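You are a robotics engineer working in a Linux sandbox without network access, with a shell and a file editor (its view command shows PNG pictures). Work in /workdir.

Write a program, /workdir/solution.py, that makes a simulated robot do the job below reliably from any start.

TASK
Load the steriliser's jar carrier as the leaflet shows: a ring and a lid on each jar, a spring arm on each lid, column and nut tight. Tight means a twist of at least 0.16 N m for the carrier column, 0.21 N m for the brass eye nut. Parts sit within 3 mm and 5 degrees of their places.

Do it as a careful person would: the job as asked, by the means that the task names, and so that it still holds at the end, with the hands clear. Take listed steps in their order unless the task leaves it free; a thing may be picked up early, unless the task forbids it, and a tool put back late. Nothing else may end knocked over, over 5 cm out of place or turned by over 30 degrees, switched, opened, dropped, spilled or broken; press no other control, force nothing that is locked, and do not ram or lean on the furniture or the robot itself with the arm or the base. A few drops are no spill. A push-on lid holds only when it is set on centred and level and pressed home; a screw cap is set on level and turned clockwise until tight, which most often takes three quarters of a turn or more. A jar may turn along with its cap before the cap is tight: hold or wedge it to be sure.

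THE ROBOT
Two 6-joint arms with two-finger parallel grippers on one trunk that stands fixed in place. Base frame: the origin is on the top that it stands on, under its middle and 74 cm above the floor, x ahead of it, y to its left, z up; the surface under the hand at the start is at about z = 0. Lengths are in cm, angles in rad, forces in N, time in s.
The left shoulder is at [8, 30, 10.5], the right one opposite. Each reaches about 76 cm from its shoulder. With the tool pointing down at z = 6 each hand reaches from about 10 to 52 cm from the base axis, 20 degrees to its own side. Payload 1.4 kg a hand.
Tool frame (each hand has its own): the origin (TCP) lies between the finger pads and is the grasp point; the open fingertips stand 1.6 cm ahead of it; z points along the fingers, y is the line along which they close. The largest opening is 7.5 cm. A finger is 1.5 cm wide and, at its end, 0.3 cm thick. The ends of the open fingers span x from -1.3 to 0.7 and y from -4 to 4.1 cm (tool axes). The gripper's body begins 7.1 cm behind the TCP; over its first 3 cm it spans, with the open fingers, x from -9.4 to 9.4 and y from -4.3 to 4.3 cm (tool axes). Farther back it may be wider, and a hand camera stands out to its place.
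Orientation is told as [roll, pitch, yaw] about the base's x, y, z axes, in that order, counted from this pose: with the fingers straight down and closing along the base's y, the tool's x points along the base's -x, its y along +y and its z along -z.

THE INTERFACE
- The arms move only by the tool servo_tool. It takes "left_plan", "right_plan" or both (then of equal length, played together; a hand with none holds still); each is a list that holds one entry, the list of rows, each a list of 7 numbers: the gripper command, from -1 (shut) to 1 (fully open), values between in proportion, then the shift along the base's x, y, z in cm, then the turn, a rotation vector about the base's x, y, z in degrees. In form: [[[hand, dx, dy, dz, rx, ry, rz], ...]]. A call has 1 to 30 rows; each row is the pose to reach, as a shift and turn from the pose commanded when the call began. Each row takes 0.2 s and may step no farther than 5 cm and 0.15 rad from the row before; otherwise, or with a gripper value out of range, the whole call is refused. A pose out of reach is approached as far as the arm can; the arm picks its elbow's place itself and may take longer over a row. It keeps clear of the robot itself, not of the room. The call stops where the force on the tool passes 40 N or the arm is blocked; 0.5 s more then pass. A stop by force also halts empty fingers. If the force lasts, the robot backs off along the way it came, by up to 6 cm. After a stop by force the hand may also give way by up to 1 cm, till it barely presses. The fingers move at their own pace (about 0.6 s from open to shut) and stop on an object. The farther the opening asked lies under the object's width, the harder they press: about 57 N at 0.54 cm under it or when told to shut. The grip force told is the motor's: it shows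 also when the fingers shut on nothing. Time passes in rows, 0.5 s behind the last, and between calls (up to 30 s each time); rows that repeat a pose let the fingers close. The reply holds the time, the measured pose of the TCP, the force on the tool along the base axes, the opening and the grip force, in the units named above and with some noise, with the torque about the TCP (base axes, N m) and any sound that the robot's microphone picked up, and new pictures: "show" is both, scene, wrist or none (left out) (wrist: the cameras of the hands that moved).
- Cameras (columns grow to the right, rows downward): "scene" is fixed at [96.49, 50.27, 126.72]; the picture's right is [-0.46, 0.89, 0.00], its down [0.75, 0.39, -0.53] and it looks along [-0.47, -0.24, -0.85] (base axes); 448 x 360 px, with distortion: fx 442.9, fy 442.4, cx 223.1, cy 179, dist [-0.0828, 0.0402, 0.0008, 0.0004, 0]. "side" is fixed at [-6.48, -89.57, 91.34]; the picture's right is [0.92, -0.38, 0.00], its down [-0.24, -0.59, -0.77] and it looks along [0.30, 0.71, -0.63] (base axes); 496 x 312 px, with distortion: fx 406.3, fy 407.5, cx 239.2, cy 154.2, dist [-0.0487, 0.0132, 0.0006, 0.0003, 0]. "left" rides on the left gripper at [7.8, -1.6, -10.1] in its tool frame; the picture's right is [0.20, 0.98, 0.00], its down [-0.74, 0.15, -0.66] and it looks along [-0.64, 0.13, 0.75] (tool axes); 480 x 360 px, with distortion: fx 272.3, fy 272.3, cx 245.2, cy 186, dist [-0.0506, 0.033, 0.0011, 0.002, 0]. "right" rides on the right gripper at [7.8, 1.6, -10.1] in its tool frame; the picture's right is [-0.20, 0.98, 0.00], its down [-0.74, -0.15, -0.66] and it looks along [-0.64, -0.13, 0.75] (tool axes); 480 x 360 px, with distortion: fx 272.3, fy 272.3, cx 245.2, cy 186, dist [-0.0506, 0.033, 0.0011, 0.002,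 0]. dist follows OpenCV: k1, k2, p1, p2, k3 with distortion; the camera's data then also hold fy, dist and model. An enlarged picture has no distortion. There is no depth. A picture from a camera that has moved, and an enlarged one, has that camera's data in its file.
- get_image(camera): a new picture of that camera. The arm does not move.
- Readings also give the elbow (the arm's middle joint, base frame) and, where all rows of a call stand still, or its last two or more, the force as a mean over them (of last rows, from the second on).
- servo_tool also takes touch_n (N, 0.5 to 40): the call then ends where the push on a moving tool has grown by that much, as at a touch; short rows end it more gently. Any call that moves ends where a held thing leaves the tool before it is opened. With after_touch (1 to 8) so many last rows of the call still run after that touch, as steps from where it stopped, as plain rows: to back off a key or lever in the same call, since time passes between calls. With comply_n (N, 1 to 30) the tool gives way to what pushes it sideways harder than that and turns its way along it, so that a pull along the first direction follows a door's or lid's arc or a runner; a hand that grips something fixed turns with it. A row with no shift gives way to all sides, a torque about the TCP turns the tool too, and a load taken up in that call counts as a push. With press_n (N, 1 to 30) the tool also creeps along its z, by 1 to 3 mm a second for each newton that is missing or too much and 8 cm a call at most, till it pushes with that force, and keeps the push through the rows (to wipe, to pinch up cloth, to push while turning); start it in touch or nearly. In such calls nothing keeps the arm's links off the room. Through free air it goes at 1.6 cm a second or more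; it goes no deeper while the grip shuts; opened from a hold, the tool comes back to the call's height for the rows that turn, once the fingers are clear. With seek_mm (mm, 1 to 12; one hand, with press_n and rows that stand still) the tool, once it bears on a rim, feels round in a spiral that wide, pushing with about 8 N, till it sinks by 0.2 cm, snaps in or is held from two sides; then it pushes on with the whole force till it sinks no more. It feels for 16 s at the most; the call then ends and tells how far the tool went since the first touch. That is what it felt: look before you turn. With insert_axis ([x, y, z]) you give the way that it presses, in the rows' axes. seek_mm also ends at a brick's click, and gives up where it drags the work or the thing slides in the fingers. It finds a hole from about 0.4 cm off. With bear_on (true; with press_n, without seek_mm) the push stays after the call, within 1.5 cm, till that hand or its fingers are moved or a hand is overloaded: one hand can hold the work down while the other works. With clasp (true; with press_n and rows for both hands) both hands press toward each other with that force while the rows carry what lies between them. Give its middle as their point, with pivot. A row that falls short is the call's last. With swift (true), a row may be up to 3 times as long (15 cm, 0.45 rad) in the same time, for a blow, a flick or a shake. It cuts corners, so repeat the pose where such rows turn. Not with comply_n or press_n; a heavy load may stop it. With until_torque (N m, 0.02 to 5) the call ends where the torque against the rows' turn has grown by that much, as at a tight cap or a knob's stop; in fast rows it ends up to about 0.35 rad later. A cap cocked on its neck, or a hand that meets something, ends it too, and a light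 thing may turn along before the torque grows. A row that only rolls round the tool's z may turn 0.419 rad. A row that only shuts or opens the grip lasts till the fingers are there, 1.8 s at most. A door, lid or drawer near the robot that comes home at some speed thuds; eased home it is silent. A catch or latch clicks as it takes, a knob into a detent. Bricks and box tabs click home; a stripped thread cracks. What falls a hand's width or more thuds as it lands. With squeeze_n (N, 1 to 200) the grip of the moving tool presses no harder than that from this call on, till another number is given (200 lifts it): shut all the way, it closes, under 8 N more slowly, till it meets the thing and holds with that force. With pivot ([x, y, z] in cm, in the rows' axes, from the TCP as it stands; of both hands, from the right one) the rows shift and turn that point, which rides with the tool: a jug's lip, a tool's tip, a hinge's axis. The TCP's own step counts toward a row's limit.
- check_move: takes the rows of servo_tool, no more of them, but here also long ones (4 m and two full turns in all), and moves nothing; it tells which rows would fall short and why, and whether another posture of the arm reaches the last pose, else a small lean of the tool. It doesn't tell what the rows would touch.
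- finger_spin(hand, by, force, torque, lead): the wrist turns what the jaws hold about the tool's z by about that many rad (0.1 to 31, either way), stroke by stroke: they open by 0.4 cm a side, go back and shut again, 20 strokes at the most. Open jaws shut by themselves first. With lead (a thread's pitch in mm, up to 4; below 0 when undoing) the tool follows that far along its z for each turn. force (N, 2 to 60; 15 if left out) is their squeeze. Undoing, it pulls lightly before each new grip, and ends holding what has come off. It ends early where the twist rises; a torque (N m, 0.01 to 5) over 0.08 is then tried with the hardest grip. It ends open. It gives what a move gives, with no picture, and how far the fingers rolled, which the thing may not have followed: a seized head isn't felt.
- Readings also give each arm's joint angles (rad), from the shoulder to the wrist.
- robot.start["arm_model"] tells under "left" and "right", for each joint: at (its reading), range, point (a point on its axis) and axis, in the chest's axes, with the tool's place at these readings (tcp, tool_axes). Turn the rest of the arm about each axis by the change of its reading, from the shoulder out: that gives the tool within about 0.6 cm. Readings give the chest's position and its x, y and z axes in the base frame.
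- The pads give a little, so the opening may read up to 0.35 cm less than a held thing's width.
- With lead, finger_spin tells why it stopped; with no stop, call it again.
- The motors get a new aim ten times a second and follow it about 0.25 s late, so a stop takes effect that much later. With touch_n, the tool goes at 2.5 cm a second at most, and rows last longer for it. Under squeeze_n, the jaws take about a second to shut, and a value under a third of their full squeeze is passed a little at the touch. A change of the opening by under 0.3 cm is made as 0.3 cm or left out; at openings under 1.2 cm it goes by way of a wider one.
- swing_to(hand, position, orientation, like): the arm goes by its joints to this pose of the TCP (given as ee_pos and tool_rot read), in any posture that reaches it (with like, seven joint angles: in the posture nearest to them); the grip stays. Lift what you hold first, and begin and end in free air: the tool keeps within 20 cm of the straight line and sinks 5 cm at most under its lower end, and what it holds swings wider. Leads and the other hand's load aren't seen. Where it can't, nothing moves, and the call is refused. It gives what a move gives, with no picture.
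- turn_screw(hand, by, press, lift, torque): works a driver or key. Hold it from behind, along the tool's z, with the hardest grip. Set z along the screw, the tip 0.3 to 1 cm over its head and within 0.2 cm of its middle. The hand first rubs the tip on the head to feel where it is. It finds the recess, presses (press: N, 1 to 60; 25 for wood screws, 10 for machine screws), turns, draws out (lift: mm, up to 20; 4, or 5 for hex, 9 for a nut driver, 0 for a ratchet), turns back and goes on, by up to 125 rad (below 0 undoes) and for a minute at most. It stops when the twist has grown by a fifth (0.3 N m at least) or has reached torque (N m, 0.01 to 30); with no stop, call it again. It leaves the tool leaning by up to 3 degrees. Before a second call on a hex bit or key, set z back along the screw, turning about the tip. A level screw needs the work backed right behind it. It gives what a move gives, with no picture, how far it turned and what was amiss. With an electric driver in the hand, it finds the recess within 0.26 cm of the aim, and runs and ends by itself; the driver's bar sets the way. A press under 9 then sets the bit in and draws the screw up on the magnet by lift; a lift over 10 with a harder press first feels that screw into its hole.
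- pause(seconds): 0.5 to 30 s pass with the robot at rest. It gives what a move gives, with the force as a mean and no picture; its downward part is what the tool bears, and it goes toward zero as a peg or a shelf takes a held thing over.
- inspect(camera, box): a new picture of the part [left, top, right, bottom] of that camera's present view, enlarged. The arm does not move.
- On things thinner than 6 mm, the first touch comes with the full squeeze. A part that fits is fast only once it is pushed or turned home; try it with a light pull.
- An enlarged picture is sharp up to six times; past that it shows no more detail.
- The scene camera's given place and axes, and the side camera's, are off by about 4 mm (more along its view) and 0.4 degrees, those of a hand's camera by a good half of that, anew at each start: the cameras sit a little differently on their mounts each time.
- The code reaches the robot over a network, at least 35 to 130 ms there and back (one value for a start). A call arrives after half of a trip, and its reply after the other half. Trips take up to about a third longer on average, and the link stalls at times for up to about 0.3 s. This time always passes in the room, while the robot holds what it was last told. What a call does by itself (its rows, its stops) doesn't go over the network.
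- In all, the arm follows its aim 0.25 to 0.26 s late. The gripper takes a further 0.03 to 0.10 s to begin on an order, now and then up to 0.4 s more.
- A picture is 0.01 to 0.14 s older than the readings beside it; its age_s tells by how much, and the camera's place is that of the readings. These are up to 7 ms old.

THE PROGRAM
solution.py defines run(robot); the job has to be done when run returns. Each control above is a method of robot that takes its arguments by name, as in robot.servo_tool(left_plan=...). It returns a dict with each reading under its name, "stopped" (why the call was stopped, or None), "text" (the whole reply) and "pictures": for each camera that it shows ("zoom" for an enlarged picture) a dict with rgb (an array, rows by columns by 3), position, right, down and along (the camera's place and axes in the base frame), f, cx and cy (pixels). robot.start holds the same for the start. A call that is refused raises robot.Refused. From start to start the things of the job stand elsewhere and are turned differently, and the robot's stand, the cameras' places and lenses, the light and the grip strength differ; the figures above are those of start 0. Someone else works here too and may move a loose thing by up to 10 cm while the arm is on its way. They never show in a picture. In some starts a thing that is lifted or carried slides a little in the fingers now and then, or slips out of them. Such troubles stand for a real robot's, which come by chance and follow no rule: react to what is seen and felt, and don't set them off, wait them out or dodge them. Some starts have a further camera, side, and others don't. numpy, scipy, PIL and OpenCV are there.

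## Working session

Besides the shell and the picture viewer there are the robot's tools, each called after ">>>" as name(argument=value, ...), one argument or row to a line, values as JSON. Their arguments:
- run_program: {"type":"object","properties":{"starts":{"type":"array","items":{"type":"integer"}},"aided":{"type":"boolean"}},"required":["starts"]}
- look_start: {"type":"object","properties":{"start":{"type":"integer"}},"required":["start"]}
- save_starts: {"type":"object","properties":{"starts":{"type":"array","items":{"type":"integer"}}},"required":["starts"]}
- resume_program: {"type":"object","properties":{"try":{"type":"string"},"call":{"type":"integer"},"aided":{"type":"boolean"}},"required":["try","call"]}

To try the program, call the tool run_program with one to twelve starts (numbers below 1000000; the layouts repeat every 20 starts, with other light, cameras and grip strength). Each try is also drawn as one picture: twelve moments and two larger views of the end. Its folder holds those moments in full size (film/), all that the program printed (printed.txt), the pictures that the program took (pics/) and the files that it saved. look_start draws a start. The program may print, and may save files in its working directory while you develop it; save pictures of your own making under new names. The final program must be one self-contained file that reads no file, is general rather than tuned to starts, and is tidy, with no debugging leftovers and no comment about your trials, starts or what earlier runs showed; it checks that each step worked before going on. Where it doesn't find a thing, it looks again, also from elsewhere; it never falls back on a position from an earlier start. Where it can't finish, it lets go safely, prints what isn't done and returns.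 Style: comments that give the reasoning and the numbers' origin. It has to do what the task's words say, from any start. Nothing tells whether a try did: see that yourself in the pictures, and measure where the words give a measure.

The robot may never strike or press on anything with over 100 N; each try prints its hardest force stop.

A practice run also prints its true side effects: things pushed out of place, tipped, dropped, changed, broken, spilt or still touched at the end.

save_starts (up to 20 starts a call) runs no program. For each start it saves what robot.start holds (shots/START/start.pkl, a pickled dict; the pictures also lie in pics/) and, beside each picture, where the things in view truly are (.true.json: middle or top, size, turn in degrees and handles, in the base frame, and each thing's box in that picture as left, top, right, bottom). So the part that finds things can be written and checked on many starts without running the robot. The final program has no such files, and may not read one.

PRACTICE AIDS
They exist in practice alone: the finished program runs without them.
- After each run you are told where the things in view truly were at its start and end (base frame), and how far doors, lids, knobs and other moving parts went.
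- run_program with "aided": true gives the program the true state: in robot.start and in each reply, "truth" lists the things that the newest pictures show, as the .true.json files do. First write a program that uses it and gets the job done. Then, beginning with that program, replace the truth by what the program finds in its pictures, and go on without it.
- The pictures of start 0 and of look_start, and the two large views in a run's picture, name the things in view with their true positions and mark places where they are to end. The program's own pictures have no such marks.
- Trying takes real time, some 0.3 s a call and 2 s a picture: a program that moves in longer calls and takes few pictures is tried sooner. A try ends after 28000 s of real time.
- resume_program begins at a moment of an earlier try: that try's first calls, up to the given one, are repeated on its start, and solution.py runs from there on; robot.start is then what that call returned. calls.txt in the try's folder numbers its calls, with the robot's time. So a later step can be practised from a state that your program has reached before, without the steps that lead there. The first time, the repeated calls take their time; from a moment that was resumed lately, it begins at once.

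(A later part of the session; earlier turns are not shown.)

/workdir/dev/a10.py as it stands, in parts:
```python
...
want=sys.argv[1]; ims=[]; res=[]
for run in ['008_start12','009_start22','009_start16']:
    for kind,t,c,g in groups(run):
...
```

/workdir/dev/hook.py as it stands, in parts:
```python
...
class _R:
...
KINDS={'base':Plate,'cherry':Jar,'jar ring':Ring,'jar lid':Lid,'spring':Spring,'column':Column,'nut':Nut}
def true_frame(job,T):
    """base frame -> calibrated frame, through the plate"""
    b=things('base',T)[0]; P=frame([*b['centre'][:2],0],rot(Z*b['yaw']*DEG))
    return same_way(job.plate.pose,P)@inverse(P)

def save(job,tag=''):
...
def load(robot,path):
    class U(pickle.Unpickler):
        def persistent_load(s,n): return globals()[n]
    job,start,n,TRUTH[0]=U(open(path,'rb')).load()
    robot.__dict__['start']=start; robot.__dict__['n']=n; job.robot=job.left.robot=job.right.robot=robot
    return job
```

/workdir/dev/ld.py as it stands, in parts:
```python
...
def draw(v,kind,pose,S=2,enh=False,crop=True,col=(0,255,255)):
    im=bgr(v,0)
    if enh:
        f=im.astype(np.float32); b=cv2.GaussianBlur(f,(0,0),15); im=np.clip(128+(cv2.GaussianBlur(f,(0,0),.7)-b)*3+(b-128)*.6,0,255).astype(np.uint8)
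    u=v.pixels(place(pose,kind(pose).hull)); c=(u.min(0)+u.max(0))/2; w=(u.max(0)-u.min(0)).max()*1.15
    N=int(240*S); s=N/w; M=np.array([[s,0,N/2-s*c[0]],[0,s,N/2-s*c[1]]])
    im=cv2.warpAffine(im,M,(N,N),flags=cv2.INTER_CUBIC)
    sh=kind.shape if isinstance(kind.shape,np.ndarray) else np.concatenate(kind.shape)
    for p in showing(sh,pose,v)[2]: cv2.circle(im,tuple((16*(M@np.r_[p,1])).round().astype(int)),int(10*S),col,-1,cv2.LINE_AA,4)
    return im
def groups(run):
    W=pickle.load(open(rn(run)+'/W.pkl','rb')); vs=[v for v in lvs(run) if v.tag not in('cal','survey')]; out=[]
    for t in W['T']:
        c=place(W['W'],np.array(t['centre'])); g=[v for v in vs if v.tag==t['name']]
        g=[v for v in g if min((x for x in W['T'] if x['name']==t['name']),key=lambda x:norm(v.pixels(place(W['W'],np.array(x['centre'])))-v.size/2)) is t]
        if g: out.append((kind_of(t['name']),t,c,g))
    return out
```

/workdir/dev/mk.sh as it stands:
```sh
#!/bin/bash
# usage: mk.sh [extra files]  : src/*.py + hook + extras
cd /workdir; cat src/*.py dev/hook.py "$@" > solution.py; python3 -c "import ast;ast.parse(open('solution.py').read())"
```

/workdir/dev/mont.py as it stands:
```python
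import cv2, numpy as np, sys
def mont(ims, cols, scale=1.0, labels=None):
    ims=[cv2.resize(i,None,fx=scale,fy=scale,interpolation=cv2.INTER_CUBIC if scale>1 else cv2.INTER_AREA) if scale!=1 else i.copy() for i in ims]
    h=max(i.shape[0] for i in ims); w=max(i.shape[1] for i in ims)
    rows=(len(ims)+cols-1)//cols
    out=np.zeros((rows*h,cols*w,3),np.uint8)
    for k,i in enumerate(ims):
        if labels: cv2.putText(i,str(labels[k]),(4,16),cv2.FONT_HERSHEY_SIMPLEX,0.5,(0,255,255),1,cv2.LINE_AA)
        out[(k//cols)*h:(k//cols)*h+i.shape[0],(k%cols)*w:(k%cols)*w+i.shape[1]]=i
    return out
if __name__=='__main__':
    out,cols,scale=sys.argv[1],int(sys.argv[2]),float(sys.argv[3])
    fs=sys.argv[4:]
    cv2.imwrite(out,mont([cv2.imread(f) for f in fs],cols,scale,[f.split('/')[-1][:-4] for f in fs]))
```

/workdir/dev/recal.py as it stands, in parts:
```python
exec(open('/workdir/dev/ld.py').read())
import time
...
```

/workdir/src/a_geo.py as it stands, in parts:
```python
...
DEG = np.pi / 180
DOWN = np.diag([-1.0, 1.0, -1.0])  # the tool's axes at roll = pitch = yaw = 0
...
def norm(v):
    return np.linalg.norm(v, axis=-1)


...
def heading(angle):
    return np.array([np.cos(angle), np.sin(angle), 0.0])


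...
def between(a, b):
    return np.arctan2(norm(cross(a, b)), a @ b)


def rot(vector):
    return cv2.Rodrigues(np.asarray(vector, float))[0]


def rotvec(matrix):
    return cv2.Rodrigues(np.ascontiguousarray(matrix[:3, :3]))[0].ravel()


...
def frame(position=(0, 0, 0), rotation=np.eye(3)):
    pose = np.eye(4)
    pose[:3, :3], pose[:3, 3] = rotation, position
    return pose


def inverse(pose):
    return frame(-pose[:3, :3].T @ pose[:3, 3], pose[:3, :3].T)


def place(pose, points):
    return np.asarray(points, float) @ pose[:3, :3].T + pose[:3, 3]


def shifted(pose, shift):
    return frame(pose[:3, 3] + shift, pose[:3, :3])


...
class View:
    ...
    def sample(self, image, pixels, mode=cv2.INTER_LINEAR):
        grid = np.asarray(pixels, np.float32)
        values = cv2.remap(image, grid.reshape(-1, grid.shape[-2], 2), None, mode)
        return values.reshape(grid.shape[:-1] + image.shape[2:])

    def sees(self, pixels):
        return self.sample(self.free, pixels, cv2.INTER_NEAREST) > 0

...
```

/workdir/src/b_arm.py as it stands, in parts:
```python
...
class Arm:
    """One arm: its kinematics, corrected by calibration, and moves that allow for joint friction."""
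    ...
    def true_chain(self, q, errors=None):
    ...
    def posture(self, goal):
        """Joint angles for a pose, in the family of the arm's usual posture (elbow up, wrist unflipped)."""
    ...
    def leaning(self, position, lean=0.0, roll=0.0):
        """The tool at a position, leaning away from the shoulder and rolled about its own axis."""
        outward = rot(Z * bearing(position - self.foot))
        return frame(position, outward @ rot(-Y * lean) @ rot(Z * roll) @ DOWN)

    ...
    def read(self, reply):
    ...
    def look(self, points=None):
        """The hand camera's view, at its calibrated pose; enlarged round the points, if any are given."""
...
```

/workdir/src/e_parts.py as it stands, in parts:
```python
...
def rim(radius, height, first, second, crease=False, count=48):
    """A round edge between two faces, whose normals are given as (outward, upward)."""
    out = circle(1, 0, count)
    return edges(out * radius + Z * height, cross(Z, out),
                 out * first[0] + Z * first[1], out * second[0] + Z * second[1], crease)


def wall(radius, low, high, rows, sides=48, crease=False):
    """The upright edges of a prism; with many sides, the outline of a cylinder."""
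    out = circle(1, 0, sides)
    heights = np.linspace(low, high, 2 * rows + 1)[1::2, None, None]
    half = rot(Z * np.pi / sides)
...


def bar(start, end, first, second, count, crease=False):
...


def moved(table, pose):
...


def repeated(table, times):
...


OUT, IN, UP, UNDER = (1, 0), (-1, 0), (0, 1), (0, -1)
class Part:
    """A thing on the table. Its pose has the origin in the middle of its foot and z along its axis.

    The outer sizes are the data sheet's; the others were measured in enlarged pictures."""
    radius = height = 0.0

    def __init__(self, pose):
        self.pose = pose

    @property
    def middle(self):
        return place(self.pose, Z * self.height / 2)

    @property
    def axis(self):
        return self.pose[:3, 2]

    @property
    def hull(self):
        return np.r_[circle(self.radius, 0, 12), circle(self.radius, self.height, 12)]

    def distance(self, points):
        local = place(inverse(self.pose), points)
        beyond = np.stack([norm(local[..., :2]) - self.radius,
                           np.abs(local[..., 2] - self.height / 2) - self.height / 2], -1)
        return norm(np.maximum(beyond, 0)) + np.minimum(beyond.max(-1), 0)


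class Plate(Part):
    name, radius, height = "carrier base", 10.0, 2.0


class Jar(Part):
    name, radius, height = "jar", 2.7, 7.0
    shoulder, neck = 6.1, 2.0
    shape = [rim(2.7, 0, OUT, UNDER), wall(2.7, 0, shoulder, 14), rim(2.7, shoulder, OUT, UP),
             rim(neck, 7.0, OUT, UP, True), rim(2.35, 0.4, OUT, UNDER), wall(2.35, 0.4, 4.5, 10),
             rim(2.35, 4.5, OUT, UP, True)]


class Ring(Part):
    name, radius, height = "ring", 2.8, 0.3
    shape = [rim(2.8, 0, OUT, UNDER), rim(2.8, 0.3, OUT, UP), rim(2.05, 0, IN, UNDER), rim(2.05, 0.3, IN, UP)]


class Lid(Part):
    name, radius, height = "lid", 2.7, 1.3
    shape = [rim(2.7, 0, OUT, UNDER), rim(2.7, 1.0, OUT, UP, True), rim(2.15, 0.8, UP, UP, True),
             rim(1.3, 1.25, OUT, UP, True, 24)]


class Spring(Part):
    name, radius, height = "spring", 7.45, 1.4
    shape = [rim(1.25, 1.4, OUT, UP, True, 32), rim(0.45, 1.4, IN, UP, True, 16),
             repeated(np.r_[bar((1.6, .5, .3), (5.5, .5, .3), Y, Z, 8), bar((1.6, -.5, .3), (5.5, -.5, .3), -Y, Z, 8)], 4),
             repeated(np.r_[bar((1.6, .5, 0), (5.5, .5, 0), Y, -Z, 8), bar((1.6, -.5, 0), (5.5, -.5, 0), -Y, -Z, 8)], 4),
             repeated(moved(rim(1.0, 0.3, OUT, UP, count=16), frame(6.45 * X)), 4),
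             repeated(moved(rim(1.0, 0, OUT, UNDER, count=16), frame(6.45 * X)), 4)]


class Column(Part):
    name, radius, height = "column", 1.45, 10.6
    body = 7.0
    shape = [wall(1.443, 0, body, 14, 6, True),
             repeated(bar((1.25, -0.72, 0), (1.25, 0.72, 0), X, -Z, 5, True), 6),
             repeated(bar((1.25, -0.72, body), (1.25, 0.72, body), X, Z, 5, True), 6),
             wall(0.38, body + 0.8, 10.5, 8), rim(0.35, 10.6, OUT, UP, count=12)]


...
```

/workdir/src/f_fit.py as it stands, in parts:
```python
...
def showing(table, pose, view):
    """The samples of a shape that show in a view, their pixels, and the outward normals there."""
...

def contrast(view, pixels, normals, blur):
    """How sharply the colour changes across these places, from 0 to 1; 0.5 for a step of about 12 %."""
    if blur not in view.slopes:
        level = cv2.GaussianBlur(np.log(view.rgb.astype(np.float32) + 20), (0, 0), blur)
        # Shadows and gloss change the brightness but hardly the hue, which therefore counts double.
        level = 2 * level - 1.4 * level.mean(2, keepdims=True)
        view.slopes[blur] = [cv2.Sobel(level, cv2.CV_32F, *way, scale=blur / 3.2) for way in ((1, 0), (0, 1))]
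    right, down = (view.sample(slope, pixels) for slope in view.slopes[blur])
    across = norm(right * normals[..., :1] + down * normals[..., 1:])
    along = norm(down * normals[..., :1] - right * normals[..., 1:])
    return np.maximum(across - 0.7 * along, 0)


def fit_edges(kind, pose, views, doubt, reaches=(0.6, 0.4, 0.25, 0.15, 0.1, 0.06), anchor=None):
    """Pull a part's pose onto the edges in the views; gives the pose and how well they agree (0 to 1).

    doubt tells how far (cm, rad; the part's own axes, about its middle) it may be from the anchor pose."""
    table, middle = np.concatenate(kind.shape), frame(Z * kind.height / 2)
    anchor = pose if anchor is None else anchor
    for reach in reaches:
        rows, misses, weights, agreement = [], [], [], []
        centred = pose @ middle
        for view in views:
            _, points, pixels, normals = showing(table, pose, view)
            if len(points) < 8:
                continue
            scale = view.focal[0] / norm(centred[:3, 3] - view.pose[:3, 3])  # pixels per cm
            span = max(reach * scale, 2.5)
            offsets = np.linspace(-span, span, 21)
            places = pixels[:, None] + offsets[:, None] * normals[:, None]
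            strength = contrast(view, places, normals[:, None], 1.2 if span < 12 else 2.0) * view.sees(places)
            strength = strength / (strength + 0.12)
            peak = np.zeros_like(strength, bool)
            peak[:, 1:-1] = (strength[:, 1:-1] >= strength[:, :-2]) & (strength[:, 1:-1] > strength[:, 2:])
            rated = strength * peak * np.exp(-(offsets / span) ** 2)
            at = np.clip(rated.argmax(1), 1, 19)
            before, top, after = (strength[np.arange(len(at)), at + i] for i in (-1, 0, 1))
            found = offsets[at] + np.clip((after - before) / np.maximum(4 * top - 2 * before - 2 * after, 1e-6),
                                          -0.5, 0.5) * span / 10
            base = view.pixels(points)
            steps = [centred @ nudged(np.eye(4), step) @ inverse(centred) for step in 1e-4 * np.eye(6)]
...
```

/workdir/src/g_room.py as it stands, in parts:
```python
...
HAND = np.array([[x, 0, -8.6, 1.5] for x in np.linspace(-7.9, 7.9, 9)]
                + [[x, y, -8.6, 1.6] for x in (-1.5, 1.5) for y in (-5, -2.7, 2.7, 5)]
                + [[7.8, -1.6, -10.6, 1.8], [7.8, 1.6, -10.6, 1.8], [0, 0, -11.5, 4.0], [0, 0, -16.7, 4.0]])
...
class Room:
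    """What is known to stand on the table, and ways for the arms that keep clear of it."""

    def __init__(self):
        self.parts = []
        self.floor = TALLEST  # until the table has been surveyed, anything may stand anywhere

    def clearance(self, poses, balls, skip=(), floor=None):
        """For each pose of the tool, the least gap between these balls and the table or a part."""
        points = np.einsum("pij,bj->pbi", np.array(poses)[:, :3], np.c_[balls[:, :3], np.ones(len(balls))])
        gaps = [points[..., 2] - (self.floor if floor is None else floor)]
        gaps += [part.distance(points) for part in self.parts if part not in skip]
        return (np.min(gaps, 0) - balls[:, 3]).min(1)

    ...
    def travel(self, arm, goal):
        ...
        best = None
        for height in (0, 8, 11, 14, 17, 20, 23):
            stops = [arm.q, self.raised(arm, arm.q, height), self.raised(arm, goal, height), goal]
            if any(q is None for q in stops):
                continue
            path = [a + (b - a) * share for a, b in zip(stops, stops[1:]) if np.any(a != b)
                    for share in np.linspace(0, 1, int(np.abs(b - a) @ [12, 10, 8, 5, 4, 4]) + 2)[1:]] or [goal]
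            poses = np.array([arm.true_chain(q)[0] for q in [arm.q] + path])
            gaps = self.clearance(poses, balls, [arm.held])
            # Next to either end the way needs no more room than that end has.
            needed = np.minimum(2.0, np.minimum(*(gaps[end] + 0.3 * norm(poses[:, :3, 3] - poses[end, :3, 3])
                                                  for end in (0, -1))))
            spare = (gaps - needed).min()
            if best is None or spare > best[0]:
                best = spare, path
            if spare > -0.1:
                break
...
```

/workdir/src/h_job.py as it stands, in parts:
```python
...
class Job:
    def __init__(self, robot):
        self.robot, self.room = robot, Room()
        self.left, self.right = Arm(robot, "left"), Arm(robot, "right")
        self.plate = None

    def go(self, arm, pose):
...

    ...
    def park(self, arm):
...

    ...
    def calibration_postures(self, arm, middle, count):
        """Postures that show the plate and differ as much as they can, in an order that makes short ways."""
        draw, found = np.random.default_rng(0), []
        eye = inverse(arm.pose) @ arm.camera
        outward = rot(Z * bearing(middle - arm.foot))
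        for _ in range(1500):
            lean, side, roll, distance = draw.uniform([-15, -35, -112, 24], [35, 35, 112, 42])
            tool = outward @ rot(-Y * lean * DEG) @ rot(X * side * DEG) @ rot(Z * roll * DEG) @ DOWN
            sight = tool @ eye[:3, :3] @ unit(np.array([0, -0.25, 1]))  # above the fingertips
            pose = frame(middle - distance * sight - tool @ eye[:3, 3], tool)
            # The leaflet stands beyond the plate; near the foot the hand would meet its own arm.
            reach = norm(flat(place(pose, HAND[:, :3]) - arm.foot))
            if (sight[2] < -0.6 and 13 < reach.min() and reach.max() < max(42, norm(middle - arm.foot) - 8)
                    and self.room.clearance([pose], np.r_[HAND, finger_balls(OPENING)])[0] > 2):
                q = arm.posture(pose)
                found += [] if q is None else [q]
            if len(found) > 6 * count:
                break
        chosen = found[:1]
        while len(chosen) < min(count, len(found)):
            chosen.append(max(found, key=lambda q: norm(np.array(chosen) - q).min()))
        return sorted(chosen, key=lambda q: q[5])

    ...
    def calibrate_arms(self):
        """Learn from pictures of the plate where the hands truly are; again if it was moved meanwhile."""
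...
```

```bash
cd /workdir && sed -i 's/^USUAL_ERRORS = .*/USUAL_ERRORS = np.r_[0, 0.01, [0] * 4, 0, 5e-5, 7e-4, 8e-4, 0, -0.01, [0] * 6]/' src/b_arm.py && cat > dev/dims.py <<'EOF'
exec(open('/workdir/dev/ld.py').read())
def torus(R,r,z): return moved(np.concatenate([rim(R+r*np.cos(a),r*np.sin(a),heading(a-np.pi/16),heading(a+np.pi/16),count=32) for a in np.arange(16)*np.pi/8]),frame(z*Z,rot(X*np.pi/2)))
M=dict(
 Ring=(dict(R=2.8,r=2.05,h=.3),lambda R,r,h:[rim(R,.15-h/2,OUT,UNDER),rim(R,.15+h/2,OUT,UP),rim(r,.15-h/2,IN,UNDER),rim(r,.15+h/2,IN,UP)]),
 Jar=(dict(sh=6.1,neck=2.0,top=7.,f=2.35,f0=.4,f1=4.5,R=2.7),lambda sh,neck,top,f,f0,f1,R:[rim(R,0,OUT,UNDER),wall(R,0,sh,14),rim(R,sh,OUT,UP),rim(neck,top,OUT,UP),wall(neck,sh,top,3),rim(f,f0,OUT,UNDER),wall(f,f0,f1,10),rim(f,f1,OUT,UP,True)]),
 Lid=(dict(R=2.7,h=1.0,r=2.15,a=.0,b=.8,br=1.3,bh=1.25),lambda R,h,r,a,b,br,bh:[rim(R,0,OUT,UNDER),rim(R,h,OUT,UP,True),rim(r,a,IN,UNDER),rim(r,b,OUT,UP,True),rim(br,bh,OUT,UP,True,24)]),
 Column=(dict(body=6.6,r=.3,top=10.6,af=1.25),lambda body,r,top,af:[wall(af/.866,0,body,14,6,True),repeated(bar((af,-.72,0),(af,.72,0),X,-Z,5,True),6),repeated(bar((af,-.72,body),(af,.72,body),X,Z,5,True),6),wall(r,body+.8,10.5,8),rim(r,top,OUT,UP,count=12)]),
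 Spring=(dict(hub=1.25,hh=1.4,hole=.45,w=.5,t=.3,pr=1.0,pd=6.45),lambda hub,hh,hole,w,t,pr,pd:[rim(hub,hh,OUT,UP,True,32),rim(hole,hh,IN,UP,True,16),repeated(np.r_[bar((1.6,w,t),(5.5,w,t),Y,Z,8),bar((1.6,-w,t),(5.5,-w,t),-Y,Z,8),bar((1.6,w,0),(5.5,w,0),Y,-Z,8),bar((1.6,-w,0),(5.5,-w,0),-Y,-Z,8)],4),repeated(moved(np.r_[rim(pr,t,OUT,UP,count=16),rim(pr,0,OUT,UNDER,count=16)],frame(pd*X)),4)]),
 Nut=(dict(c=1.0,c0=0.,R=1.4,k0=.5,k1=1.6,e=1.0,t=.2,ez=3.2),lambda c,c0,R,k0,k1,e,t,ez:[rim(c,c0,OUT,UNDER,count=24),rim(R,k0,OUT,UNDER,count=32),wall(R,k0,k1,5),rim(R,k1,OUT,(.6,.8),count=32),torus(e,t,ez)]))
want=sys.argv[1]; kind=globals()[want]; par,mk=M[want]
for kv in sys.argv[2:]: k,x=kv.split('='); par[k]=float(x)
kind.shape=mk(**par); G=[]
for run in ['008_start12','009_start22','009_start16']:
    for k,t,c,g in groups(run):
        if k is not kind or (want in('Jar','Lid') and t['tilt']>2): continue
        if kind in(Column,Nut): Rs=[rot(Z*a)@rot(Y*t['tilt']*DEG)@rot(Z*b) for a in np.arange(12)*np.pi/6 for b in ((0,np.pi/6) if kind is Column else (0,.8,1.57,2.4))]
        elif kind is Spring: Rs=[rot(Z*a) for a in np.arange(12)*np.pi/24]
        else: Rs=[np.eye(3)]
        d=[.5,.5,.08,1e-3,1e-3,1e-3] if len(Rs)==1 else [1,1,1,.3,.3,.3]
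        p,s=max((fit_edges(kind,frame(c-R[:,2]*kind.height/2,R),g,d,(.8,.6,.4,.25,.15,.1,.06) if len(Rs)>1 else (.3,.2,.1,.06)) for R in Rs),key=lambda x:x[1])
        if s>.15: G+=[[p,v,p] for v in g]
d=[.06]*3+([1e-3]*3 if want in('Jar','Lid','Ring') else [.01]*3)
def sc(par):
    tb=np.concatenate(mk(**par)); t=[]
    for p,v,_ in G:
        _,_,u,n=showing(tb,p,v); s=contrast(v,u[None],n[None],1.2); t.append(np.mean(s/(s+.25)))
    return np.mean(t)
for it in range(5):
    kind.shape=mk(**par)
    for g in G: g[0]=fit_edges(kind,g[0],[g[1]],d,(.15,.1,.06),g[2])[0]
    for k in par:
        xs=par[k]+np.arange(-12,13)*[.04,.025,.01,.01,.005][it]; par[k]=float(xs[np.argmax([sc({**par,k:x}) for x in xs])])
    print({k:round(x,2) for k,x in par.items()},'%.3f'%sc(par))
kind.shape=mk(**par)
cv2.imwrite('v/m_%s.png'%want,mont([draw(v,kind,p,2,kind in(Jar,Lid,Spring)) for p,v,_ in G[::max(1,len(G)//6)][:6]],3))
EOF
export OMP_NUM_THREADS=1; (for k in Ring Jar Lid; do echo $k; python3 dev/dims.py $k|tail -2; done) > v/a.txt & (for k in Column Spring Nut; do echo $k; python3 dev/dims.py $k|tail -2; done) > v/b.txt; wait; cat v/a.txt v/b.txt;  python3 dev/mont.py v/m.png 1 1 v/m_Jar.png v/m_Lid.png
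```

```text
Ring
{'R': 2.8, 'r': 2.1, 'h': 0.29} 0.843
{'R': 2.8, 'r': 2.1, 'h': 0.29} 0.843
Jar
{'sh': 5.08, 'neck': 1.76, 'top': 7.08, 'f': 2.34, 'f0': 1.21, 'f1': 4.69, 'R': 2.34} 0.306
{'sh': 5.05, 'neck': 1.76, 'top': 7.1, 'f': 2.34, 'f0': 1.21, 'f1': 4.69, 'R': 2.34} 0.309
Lid
{'R': 2.7, 'h': 1.04, 'r': 2.13, 'a': 0.14, 'b': 0.8, 'br': 1.31, 'bh': 1.22} 0.265
{'R': 2.7, 'h': 1.04, 'r': 2.13, 'a': 0.14, 'b': 0.8, 'br': 1.31, 'bh': 1.22} 0.266
Column
{'body': 6.59, 'r': 0.3, 'top': 10.6, 'af': 1.25} 0.577
{'body': 6.59, 'r': 0.3, 'top': 10.6, 'af': 1.25} 0.577
Spring
{'hub': 1.4, 'hh': 1.4, 'hole': 0.44, 'w': 0.56, 't': 0.28, 'pr': 1.07, 'pd': 6.4} 0.521
{'hub': 1.4, 'hh': 1.4, 'hole': 0.44, 'w': 0.56, 't': 0.28, 'pr': 1.07, 'pd': 6.4} 0.521
Nut
{'c': 0.98, 'c0': 0.0, 'R': 1.4, 'k0': 0.47, 'k1': 1.69, 'e': 1.02, 't': -0.2, 'ez': 3.18} 0.452
{'c': 0.97, 'c0': 0.0, 'R': 1.4, 'k0': 0.47, 'k1': 1.68, 'e': 1.02, 't': -0.2, 'ez': 3.18} 0.454
```

View /workdir/v/m.png

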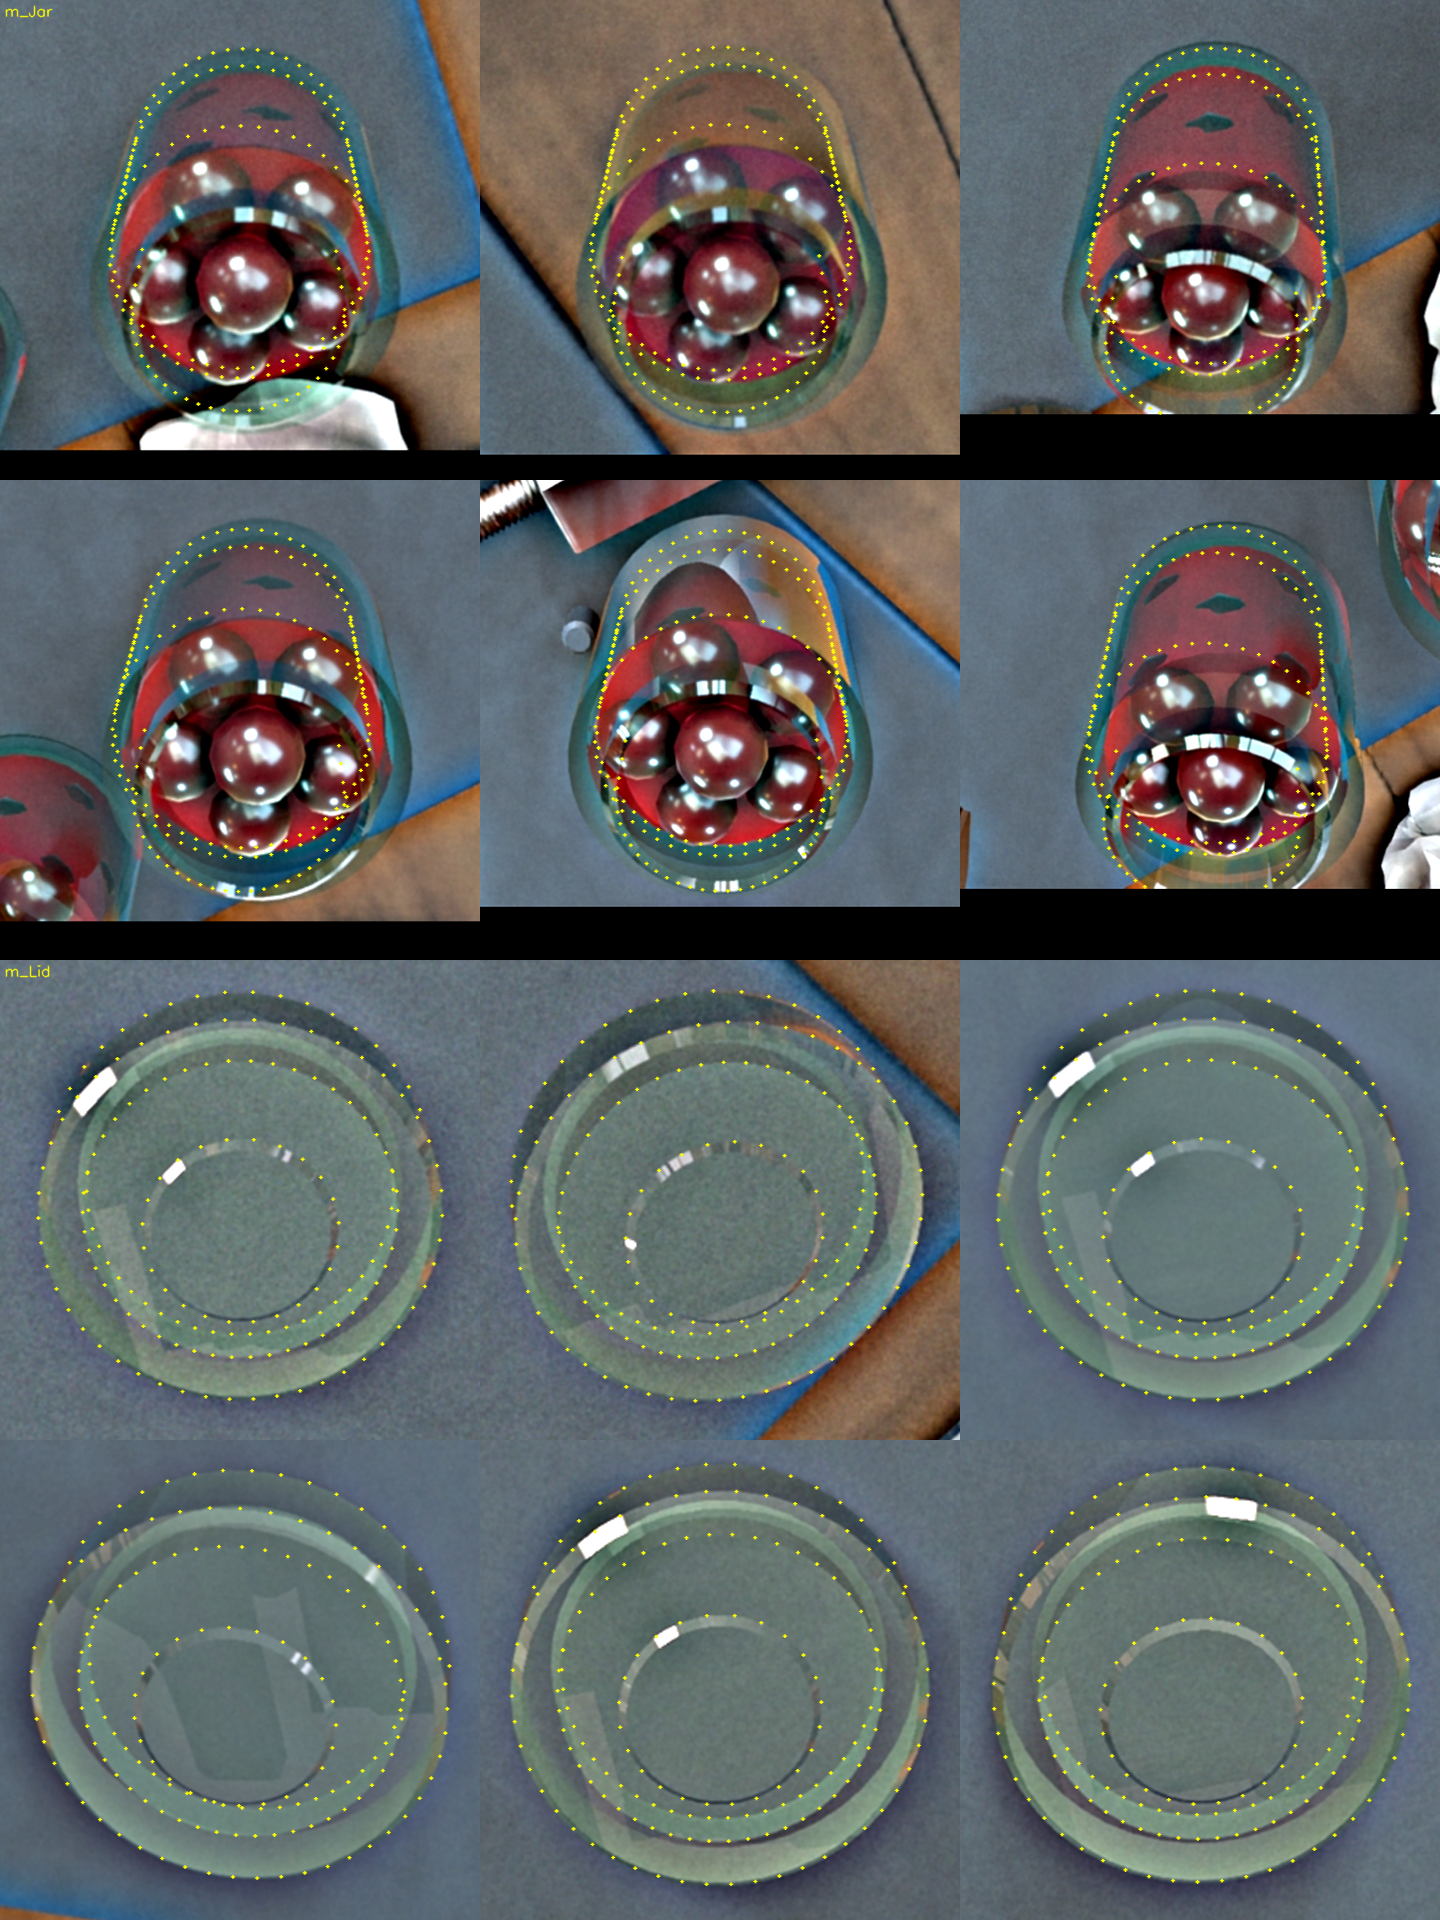

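```bash
cd /workdir && python3 - <<'EOF'
s=open('/workdir/src/e_parts.py').read()
a=s.index("class Plate(Part)")
s=s[:a]+'''class Plate(Part):
    name, radius, height = "carrier base", 10.0, 2.0


class Jar(Part):
    name, radius, height, tint = "jar", 2.7, 7.0, (1, -1, 0)
    shoulder, neck = 6.0, 2.0
    outline = np.r_[rim(2.34, 0.5, OUT, UNDER), wall(2.34, 0.5, 4.7, 10), rim(2.34, 4.7, OUT, UP)]  # the filling
    details = np.r_[rim(2.7, 0, OUT, UNDER), wall(2.7, 0, shoulder, 14), rim(2.7, shoulder, OUT, UP),
                    rim(neck, 7.0, OUT, UP), wall(neck, shoulder, 7.0, 3)]


class Ring(Part):
    name, radius, height, tint = "ring", 2.8, 0.3, (1.0, 0, -0.7)
    outline = np.r_[rim(2.8, 0, OUT, UNDER), rim(2.8, 0.3, OUT, UP), rim(2.1, 0, IN, UNDER), rim(2.1, 0.3, IN, UP)]


class Lid(Part):
    name, radius, height, tint = "lid", 2.7, 1.3, (-1.5, 3, -1.5)
    outline = np.r_[rim(2.7, 0, OUT, UNDER), rim(2.7, 1.04, OUT, UP)]
    details = np.r_[rim(2.13, 0.8, OUT, UP, True), rim(2.3, 0, OUT, UNDER), rim(1.31, 1.22, OUT, UP, True, 24)]


class Spring(Part):
    name, radius, height, tint = "spring", 7.45, 1.4, (0, -0.4, -0.6)
    hub = 1.4
    outline = repeated(np.r_[bar((1.9, 0.56, 0.28), (5.4, 0.56, 0.28), Y, Z, 8),
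                             bar((1.9, -0.56, 0.28), (5.4, -0.56, 0.28), -Y, Z, 8),
                             bar((1.9, 0.56, 0), (5.4, 0.56, 0), Y, -Z, 8),
                             bar((1.9, -0.56, 0), (5.4, -0.56, 0), -Y, -Z, 8),
                             moved(np.r_[rim(1.07, 0.28, OUT, UP, count=18), rim(1.07, 0, OUT, UNDER, count=18)],
                                   frame(6.4 * X))], 4)
    details = np.r_[rim(hub, 1.4, OUT, UP, True, 32), rim(0.44, 1.4, IN, UP, True, 16)]


class Column(Part):
    name, radius, height = "column", 1.45, 10.6
    body = 6.6
    details = np.r_[wall(1.443, 0, body, 14, 6, True),
                    repeated(bar((1.25, -0.72, 0), (1.25, 0.72, 0), X, -Z, 5, True), 6),
                    repeated(bar((1.25, -0.72, body), (1.25, 0.72, body), X, Z, 5, True), 6),
                    wall(0.3, body + 0.8, 10.5, 10), rim(0.3, 10.6, OUT, UP, count=12)]


class Nut(Part):
    name, radius, height, tint = "eye nut", 1.45, 4.4, (0, 1, -1)
    eye = 3.18
    outline = np.r_[rim(0.98, 0, OUT, UNDER, count=24), rim(1.4, 0.47, OUT, UNDER, count=32), wall(1.4, 0.47, 1.68, 5),
                    rim(1.4, 1.68, OUT, (0.6, 0.8), count=32),
                    moved(np.concatenate([rim(1.02 + 0.2 * np.cos(a), 0.2 * np.sin(a), heading(a - np.pi / 16),
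                                              heading(a + np.pi / 16), count=32) for a in np.arange(16) * np.pi / 8]),
                          frame(eye * Z, rot(X * np.pi / 2)))]
'''
s=s.replace("""    radius = height = 0.0
""","""    radius = height = 0.0
    tint = (0, 0, 0)  # the mix of log red, green and blue that is higher inside the outline than round it
    outline = details = np.empty((0, 13))
""")
open('/workdir/src/e_parts.py','w').write(s)
s=open('/workdir/src/f_fit.py').read()
a=s.index("def contrast"); b=s.index("def fit_edges")
s=s[:a]+'''def contrast(view, pixels, normals, blur, tint, tinted):
    """How well the picture has an edge across these places, from 0 to 1; 0.5 for a step of 12 %.

    The tinted ones must have more of the tint inside; for the others any change of colour counts."""
    if blur not in view.slopes:
        level = cv2.GaussianBlur(np.log(view.rgb.astype(np.float32) + 20), (0, 0), blur)
        view.slopes[blur] = [cv2.Sobel(level, cv2.CV_32F, *way, scale=blur / 3.2) for way in ((1, 0), (0, 1))]
    right, down = (view.sample(slope, pixels) for slope in view.slopes[blur])
    across = right * normals[..., :1] + down * normals[..., 1:]
    along = down * normals[..., :1] - right * normals[..., 1:]
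    # Shadows and gloss change the brightness but hardly the hue, which therefore counts double.
    change = lambda slope: norm(2 * slope - 1.4 * slope.mean(-1, keepdims=True))
    step = np.where(tinted, -across @ tint - 0.7 * np.abs(along @ tint), change(across) - 0.7 * change(along))
    step = np.maximum(step, 0) * view.sees(pixels)
    return step / (step + 0.12)


'''+s[b:]
s=s.replace("""    table, middle = np.concatenate(kind.shape), frame(Z * kind.height / 2)
""","""    middle = frame(Z * kind.height / 2)
""")
s=s.replace("""        centred = pose @ middle
""","""        centred = pose @ middle
        # Details lie close to each other and would be mistaken from afar.
        table = kind.outline if reach > 0.2 and len(kind.outline) else np.r_[kind.outline, kind.details]
""")
s=s.replace("_, points, pixels, normals = showing","index, points, pixels, normals = showing")
s=s.replace("""            strength = contrast(view, places, normals[:, None], 1.2 if span < 12 else 2.0) * view.sees(places)
            strength = strength / (strength + 0.12)
""","""            strength = contrast(view, places, normals[:, None], 1.2 if span < 12 else 2.0,
                                kind.tint, index[:, None] < len(kind.outline))
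""")
open('/workdir/src/f_fit.py','w').write(s)
s=open('/workdir/dev/ld.py').read()
s=s.replace("sh=kind.shape if isinstance(kind.shape,np.ndarray) else np.concatenate(kind.shape)","sh=np.r_[kind.outline,kind.details]")
open('/workdir/dev/ld.py','w').write(s)
EOF
cat > dev/dims2.py <<'EOF'
exec(open('/workdir/dev/ld.py').read())
kind=Jar; par=dict(sh=6.,neck=2.0,top=7.,f=2.34,f0=.5,f1=4.7,R=2.7,b=0.)
def mk(sh,neck,top,f,f0,f1,R,b):
    Jar.outline=np.r_[rim(f,f0,OUT,UNDER),wall(f,f0,f1,10),rim(f,f1,OUT,UP)]
    Jar.details=np.r_[rim(R,b,OUT,UNDER),wall(R,0,sh,14),rim(R,sh,OUT,UP),rim(neck,top,OUT,UP),wall(neck,sh,top,3)]
G=[]
for run in ['008_start12','009_start22','009_start16']:
    for k,t,c,g in groups(run):
        if k is not kind: continue
        Rs=[np.eye(3)] if t['tilt']<2 else [rot(heading(a)*t['tilt']*DEG) for a in np.arange(8)*np.pi/4]
        d=[.5,.5,.05]+([1e-3]*3 if len(Rs)==1 else [.1,.1,1e-3])
        p,s=max((fit_edges(kind,frame(c-R[:,2]*kind.height/2,R),g,d) for R in Rs),key=lambda x:x[1])
        print(run,g[0].n,'%.2f'%s,Jar(p).middle-c,'%.1f'%(between(p[:3,2],Z)/DEG),t['tilt'])
        if s>.2: G+=[[p,v,p] for v in g]
d=[.05]*3+[1e-3]*3
def sc(par):
    mk(**par); tb=np.r_[Jar.outline,Jar.details]; t=[]
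    for p,v,_ in G:
        i,_,u,n=showing(tb,p,v); t.append(np.mean(contrast(v,u[None],n[None],1.2,Jar.tint,i[None]<len(Jar.outline))))
    return np.mean(t)
for it in range(4):
    mk(**par)
    for g in G: g[0]=fit_edges(kind,g[0],[g[1]],d,(.1,.06),g[2])[0]
    for k in par:
        xs=par[k]+np.arange(-12,13)*[.03,.02,.01,.01][it]*(.4 if k in('R','f','neck') else 1); par[k]=float(xs[np.argmax([sc({**par,k:x}) for x in xs])])
    print({k:round(x,2) for k,x in par.items()},'%.3f'%sc(par))
cv2.imwrite('v/m.png',mont([draw(v,kind,p,2,True) for p,v,_ in [G[i] for i in(0,3,4,6,14,16)]],3))
EOF
OMP_NUM_THREADS=1 python3 dev/dims2.py
```

```text
008_start12 29 0.48 [0.   0.32 0.  ] 0.0 0
008_start12 31 0.39 [-0.    0.27  0.  ] 0.0 0
008_start12 33 0.41 [-0.03  0.23 -0.  ] 0.0 0
008_start12 35 0.38 [ 0.25  0.45 -0.08] 17.3 18
009_start22 29 0.50 [-0.26  0.14 -0.03] 0.0 0
009_start22 35 0.44 [-0.17  0.03 -0.03] 0.0 0
009_start22 31 0.42 [-0.15  0.26  0.02] 0.0 0
009_start22 33 0.37 [-0.2   0.42  0.06] 9.6 13
009_start16 29 0.07 [-0.26 -0.14  0.  ] 11.6 10
009_start16 38 0.46 [0.17 0.22 0.02] 15.6 16
009_start16 34 0.45 [ 0.21  0.37 -0.01] 0.0 0
009_start16 36 0.34 [0.36 0.26 0.02] 0.0 0
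{'sh': 6.03, 'neck': 2.0, 'top': 6.97, 'f': 2.33, 'f0': 0.5, 'f1': 4.73, 'R': 2.68, 'b': 0.09} 0.441
{'sh': 6.09, 'neck': 2.01, 'top': 6.97, 'f': 2.32, 'f0': 0.5, 'f1': 4.77, 'R': 2.68, 'b': 0.13} 0.452
{'sh': 6.1, 'neck': 2.01, 'top': 6.97, 'f': 2.32, 'f0': 0.52, 'f1': 4.79, 'R': 2.68, 'b': 0.17} 0.456
{'sh': 6.1, 'neck': 2.02, 'top': 6.95, 'f': 2.31, 'f0': 0.53, 'f1': 4.79, 'R': 2.68, 'b': 0.2} 0.461
```

View /workdir/v/m.png

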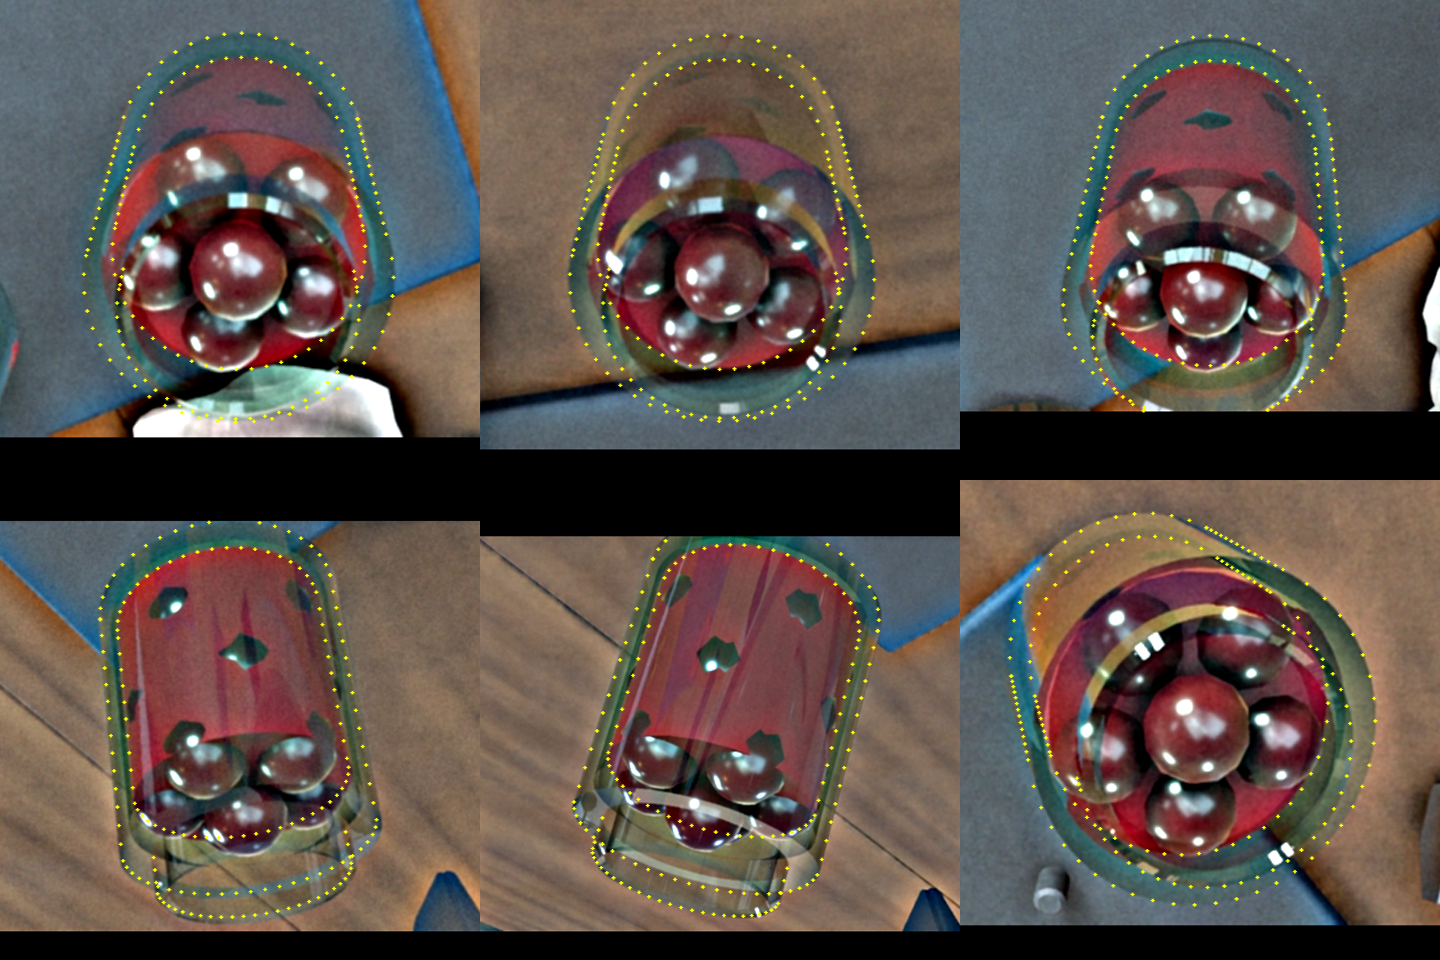

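```bash
cd /workdir
python3 - <<'EOF'
s=open('/workdir/src/e_parts.py').read()
s=s.replace("shoulder, neck = 6.0, 2.0","shoulder, neck = 6.1, 2.0").replace("rim(2.34, 0.5, OUT, UNDER), wall(2.34, 0.5, 4.7, 10), rim(2.34, 4.7, OUT, UP)","rim(2.33, 0.5, OUT, UNDER), wall(2.33, 0.5, 4.8, 10), rim(2.33, 4.8, OUT, UP)").replace("rim(2.7, 0, OUT, UNDER), wall(2.7, 0, shoulder","rim(2.7, 0.15, OUT, UNDER), wall(2.7, 0, shoulder")
open('/workdir/src/e_parts.py','w').write(s)
s=open('/workdir/src/g_room.py').read()
s=s.replace("""    def __init__(self):
        self.parts = []
""","""    def __init__(self, arms):
        self.arms, self.parts = arms, []
""")
s=s.replace("""    def clearance(self, poses, balls, skip=(), floor=None):
        \"\"\"For each pose of the tool, the least gap between these balls and the table or a part.\"\"\"""","""    def clearance(self, arm, poses, balls, skip=(), floor=None):
        \"\"\"For each pose of an arm's tool, the least gap between these balls and anything else.\"\"\"""")
s=s.replace("""        return (np.min(gaps, 0)""","""        gaps.append(norm(points[..., :2]) - 4)  # the robot's pole
        for other in self.arms:
            if other is arm:
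                gaps.append(norm(points - arm.foot - Z * np.clip(points[..., 2:], 0, 11)) - 5.5)
            else:  # the robot's own guard stops an arm well before it meets the other one
                pose, joints, _ = other.true_chain(other.q)
                line = np.r_[[other.foot], joints[1:], [pose[:3, 3]]]
                line = np.linspace(line[:-1], line[1:], 5).reshape(-1, 3)
                gaps.append(cKDTree(line).query(points)[0] - 12)
        return (np.min(gaps, 0)""")
s=s.replace("self.clearance(poses,","self.clearance(arm, poses,")
open('/workdir/src/g_room.py','w').write(s)
s=open('/workdir/src/h_job.py').read()
s=s.replace("""        self.robot, self.room = robot, Room()
        self.left, self.right = Arm(robot, "left"), Arm(robot, "right")
""","""        self.robot = robot
        self.left, self.right = Arm(robot, "left"), Arm(robot, "right")
        self.room = Room((self.left, self.right))
""")
s=s.replace("self.room.clearance([pose]","self.room.clearance(arm, [pose]")
open('/workdir/src/h_job.py','w').write(s)
EOF
cat > dev/m1.py <<'EOF'
def zoom(a,part,m=1.2):
    c=part.middle; P=place(part.pose,part.hull); return a.look(c+(P-c)*(1+m/max(part.radius,2)))
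def view_pose(job,a,c,roll=0,h=8,zmin=10.5):
    for lean in (0,10,20,30,40):
        p=a.leaning(c,lean*DEG,roll*DEG); p=shifted(p,-p[:3,2]*max(h,(zmin-c[2])/np.cos(lean*DEG))); q=a.posture(p)
        if q is not None and job.room.clearance(a,[p],HAND)[0]>1: return q
def init_truth(job,T,zs=True):
    W=true_frame(job,T); job.W=W
    for t in T:
        k=[k for n,k in KINDS.items() if n in t['name']][0]; c=place(W,np.array(t['centre']))
        if k is Plate: continue
        R=rot(Y*np.pi/2) if k in(Column,Nut) else W[:3,:3]@rot(Z*t['yaw']*DEG) if k is Spring else np.eye(3)
        job.room.parts.append(k(frame(c-R[:,2]*k.height/2,R)))
    job.room.parts.append(job.plate); job.room.floor=0.8
def lying_fit(part,views):
    k=type(part); c=part.middle
    Rs=[rot(Z*a)@rot(Y*np.pi/2)@rot(Z*b) for a in np.arange(16)*np.pi/8 for b in ((0,np.pi/6) if k is Column else (0,.8,1.57,2.4))]
    part.pose,s=max((fit_edges(k,frame(c-R[:,2]*k.height/2,R),views,[1,1,1,.3,.3,.3],(.8,.6,.4,.25,.15,.1,.06)) for R in Rs),key=lambda x:x[1]); return s
def refit(a,part,d=(.5,.5,.5,.1,.1,.1),tag=''):
    v=zoom(a,part); p,s=fit_edges(type(part),part.pose,[v],d); m=part.middle; ax=part.axis; part.pose=p
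    print(' refit',tag,part.name,'view',v.n,'%.2f'%s,'moved',part.middle-m,'%.1f deg'%(between(ax,part.axis)/DEG),'tilt %.1f'%(between(Z,part.axis)/DEG)); return s
def inhand(a,d=(.5,.5,.5,.1,.1,.1)):
    a.held.pose=a.pose@a.hold; s=refit(a,a.held,d,'in hand'); a.hold=inverse(a.pose)@a.held.pose; print('   hold',a.hold[:3,3],a.hold[:3,2]); return s
def precise(a,goal,tag=''):
    for i in range(5):
        a.line(goal,step=.5); e=a.tip-goal[:3,3]; r=norm(rotvec(goal@inverse(a.pose)))/DEG
        print('   settle',tag,e*10,'%.2f'%r)
        if norm(e)<.05 and r<.8: break
EOF
cat > dev/e7.py <<'EOF'
def run(robot):
    robot=_R(robot); T=TRUTH[0]=robot.start['truth']
    job=Job(robot); TAG[0]='cal'; job.calibrate_arms(); L,Rr=job.left,job.right; TAG[0]=''
    init_truth(job,T)
    # fingers seen by the other camera
    job.go(L,L.leaning(np.array([27,12,13.]),10*DEG)); 
    for roll in (0,90):
        job.go(L,frame([27,10,14.],rot(Z*(-90+roll)*DEG)@rot(-Y*(8 if roll==0 else 0)*DEG)@DOWN))
        job.go(Rr,frame([27,-16,12.],rot(Z*90*DEG)@rot(-Y*38*DEG)@DOWN))
        v=Rr.look(place(L.pose,np.array(list(itertools.product((-4,4),(-5,5),(2.5,-8)))))); pickle.dump(L.pose,open('L%d.pkl'%v.n,'wb'))
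    job.park(Rr); save(job)
EOF
dev/mk.sh dev/m1.py dev/e7.py
```

```text
(no output)
```

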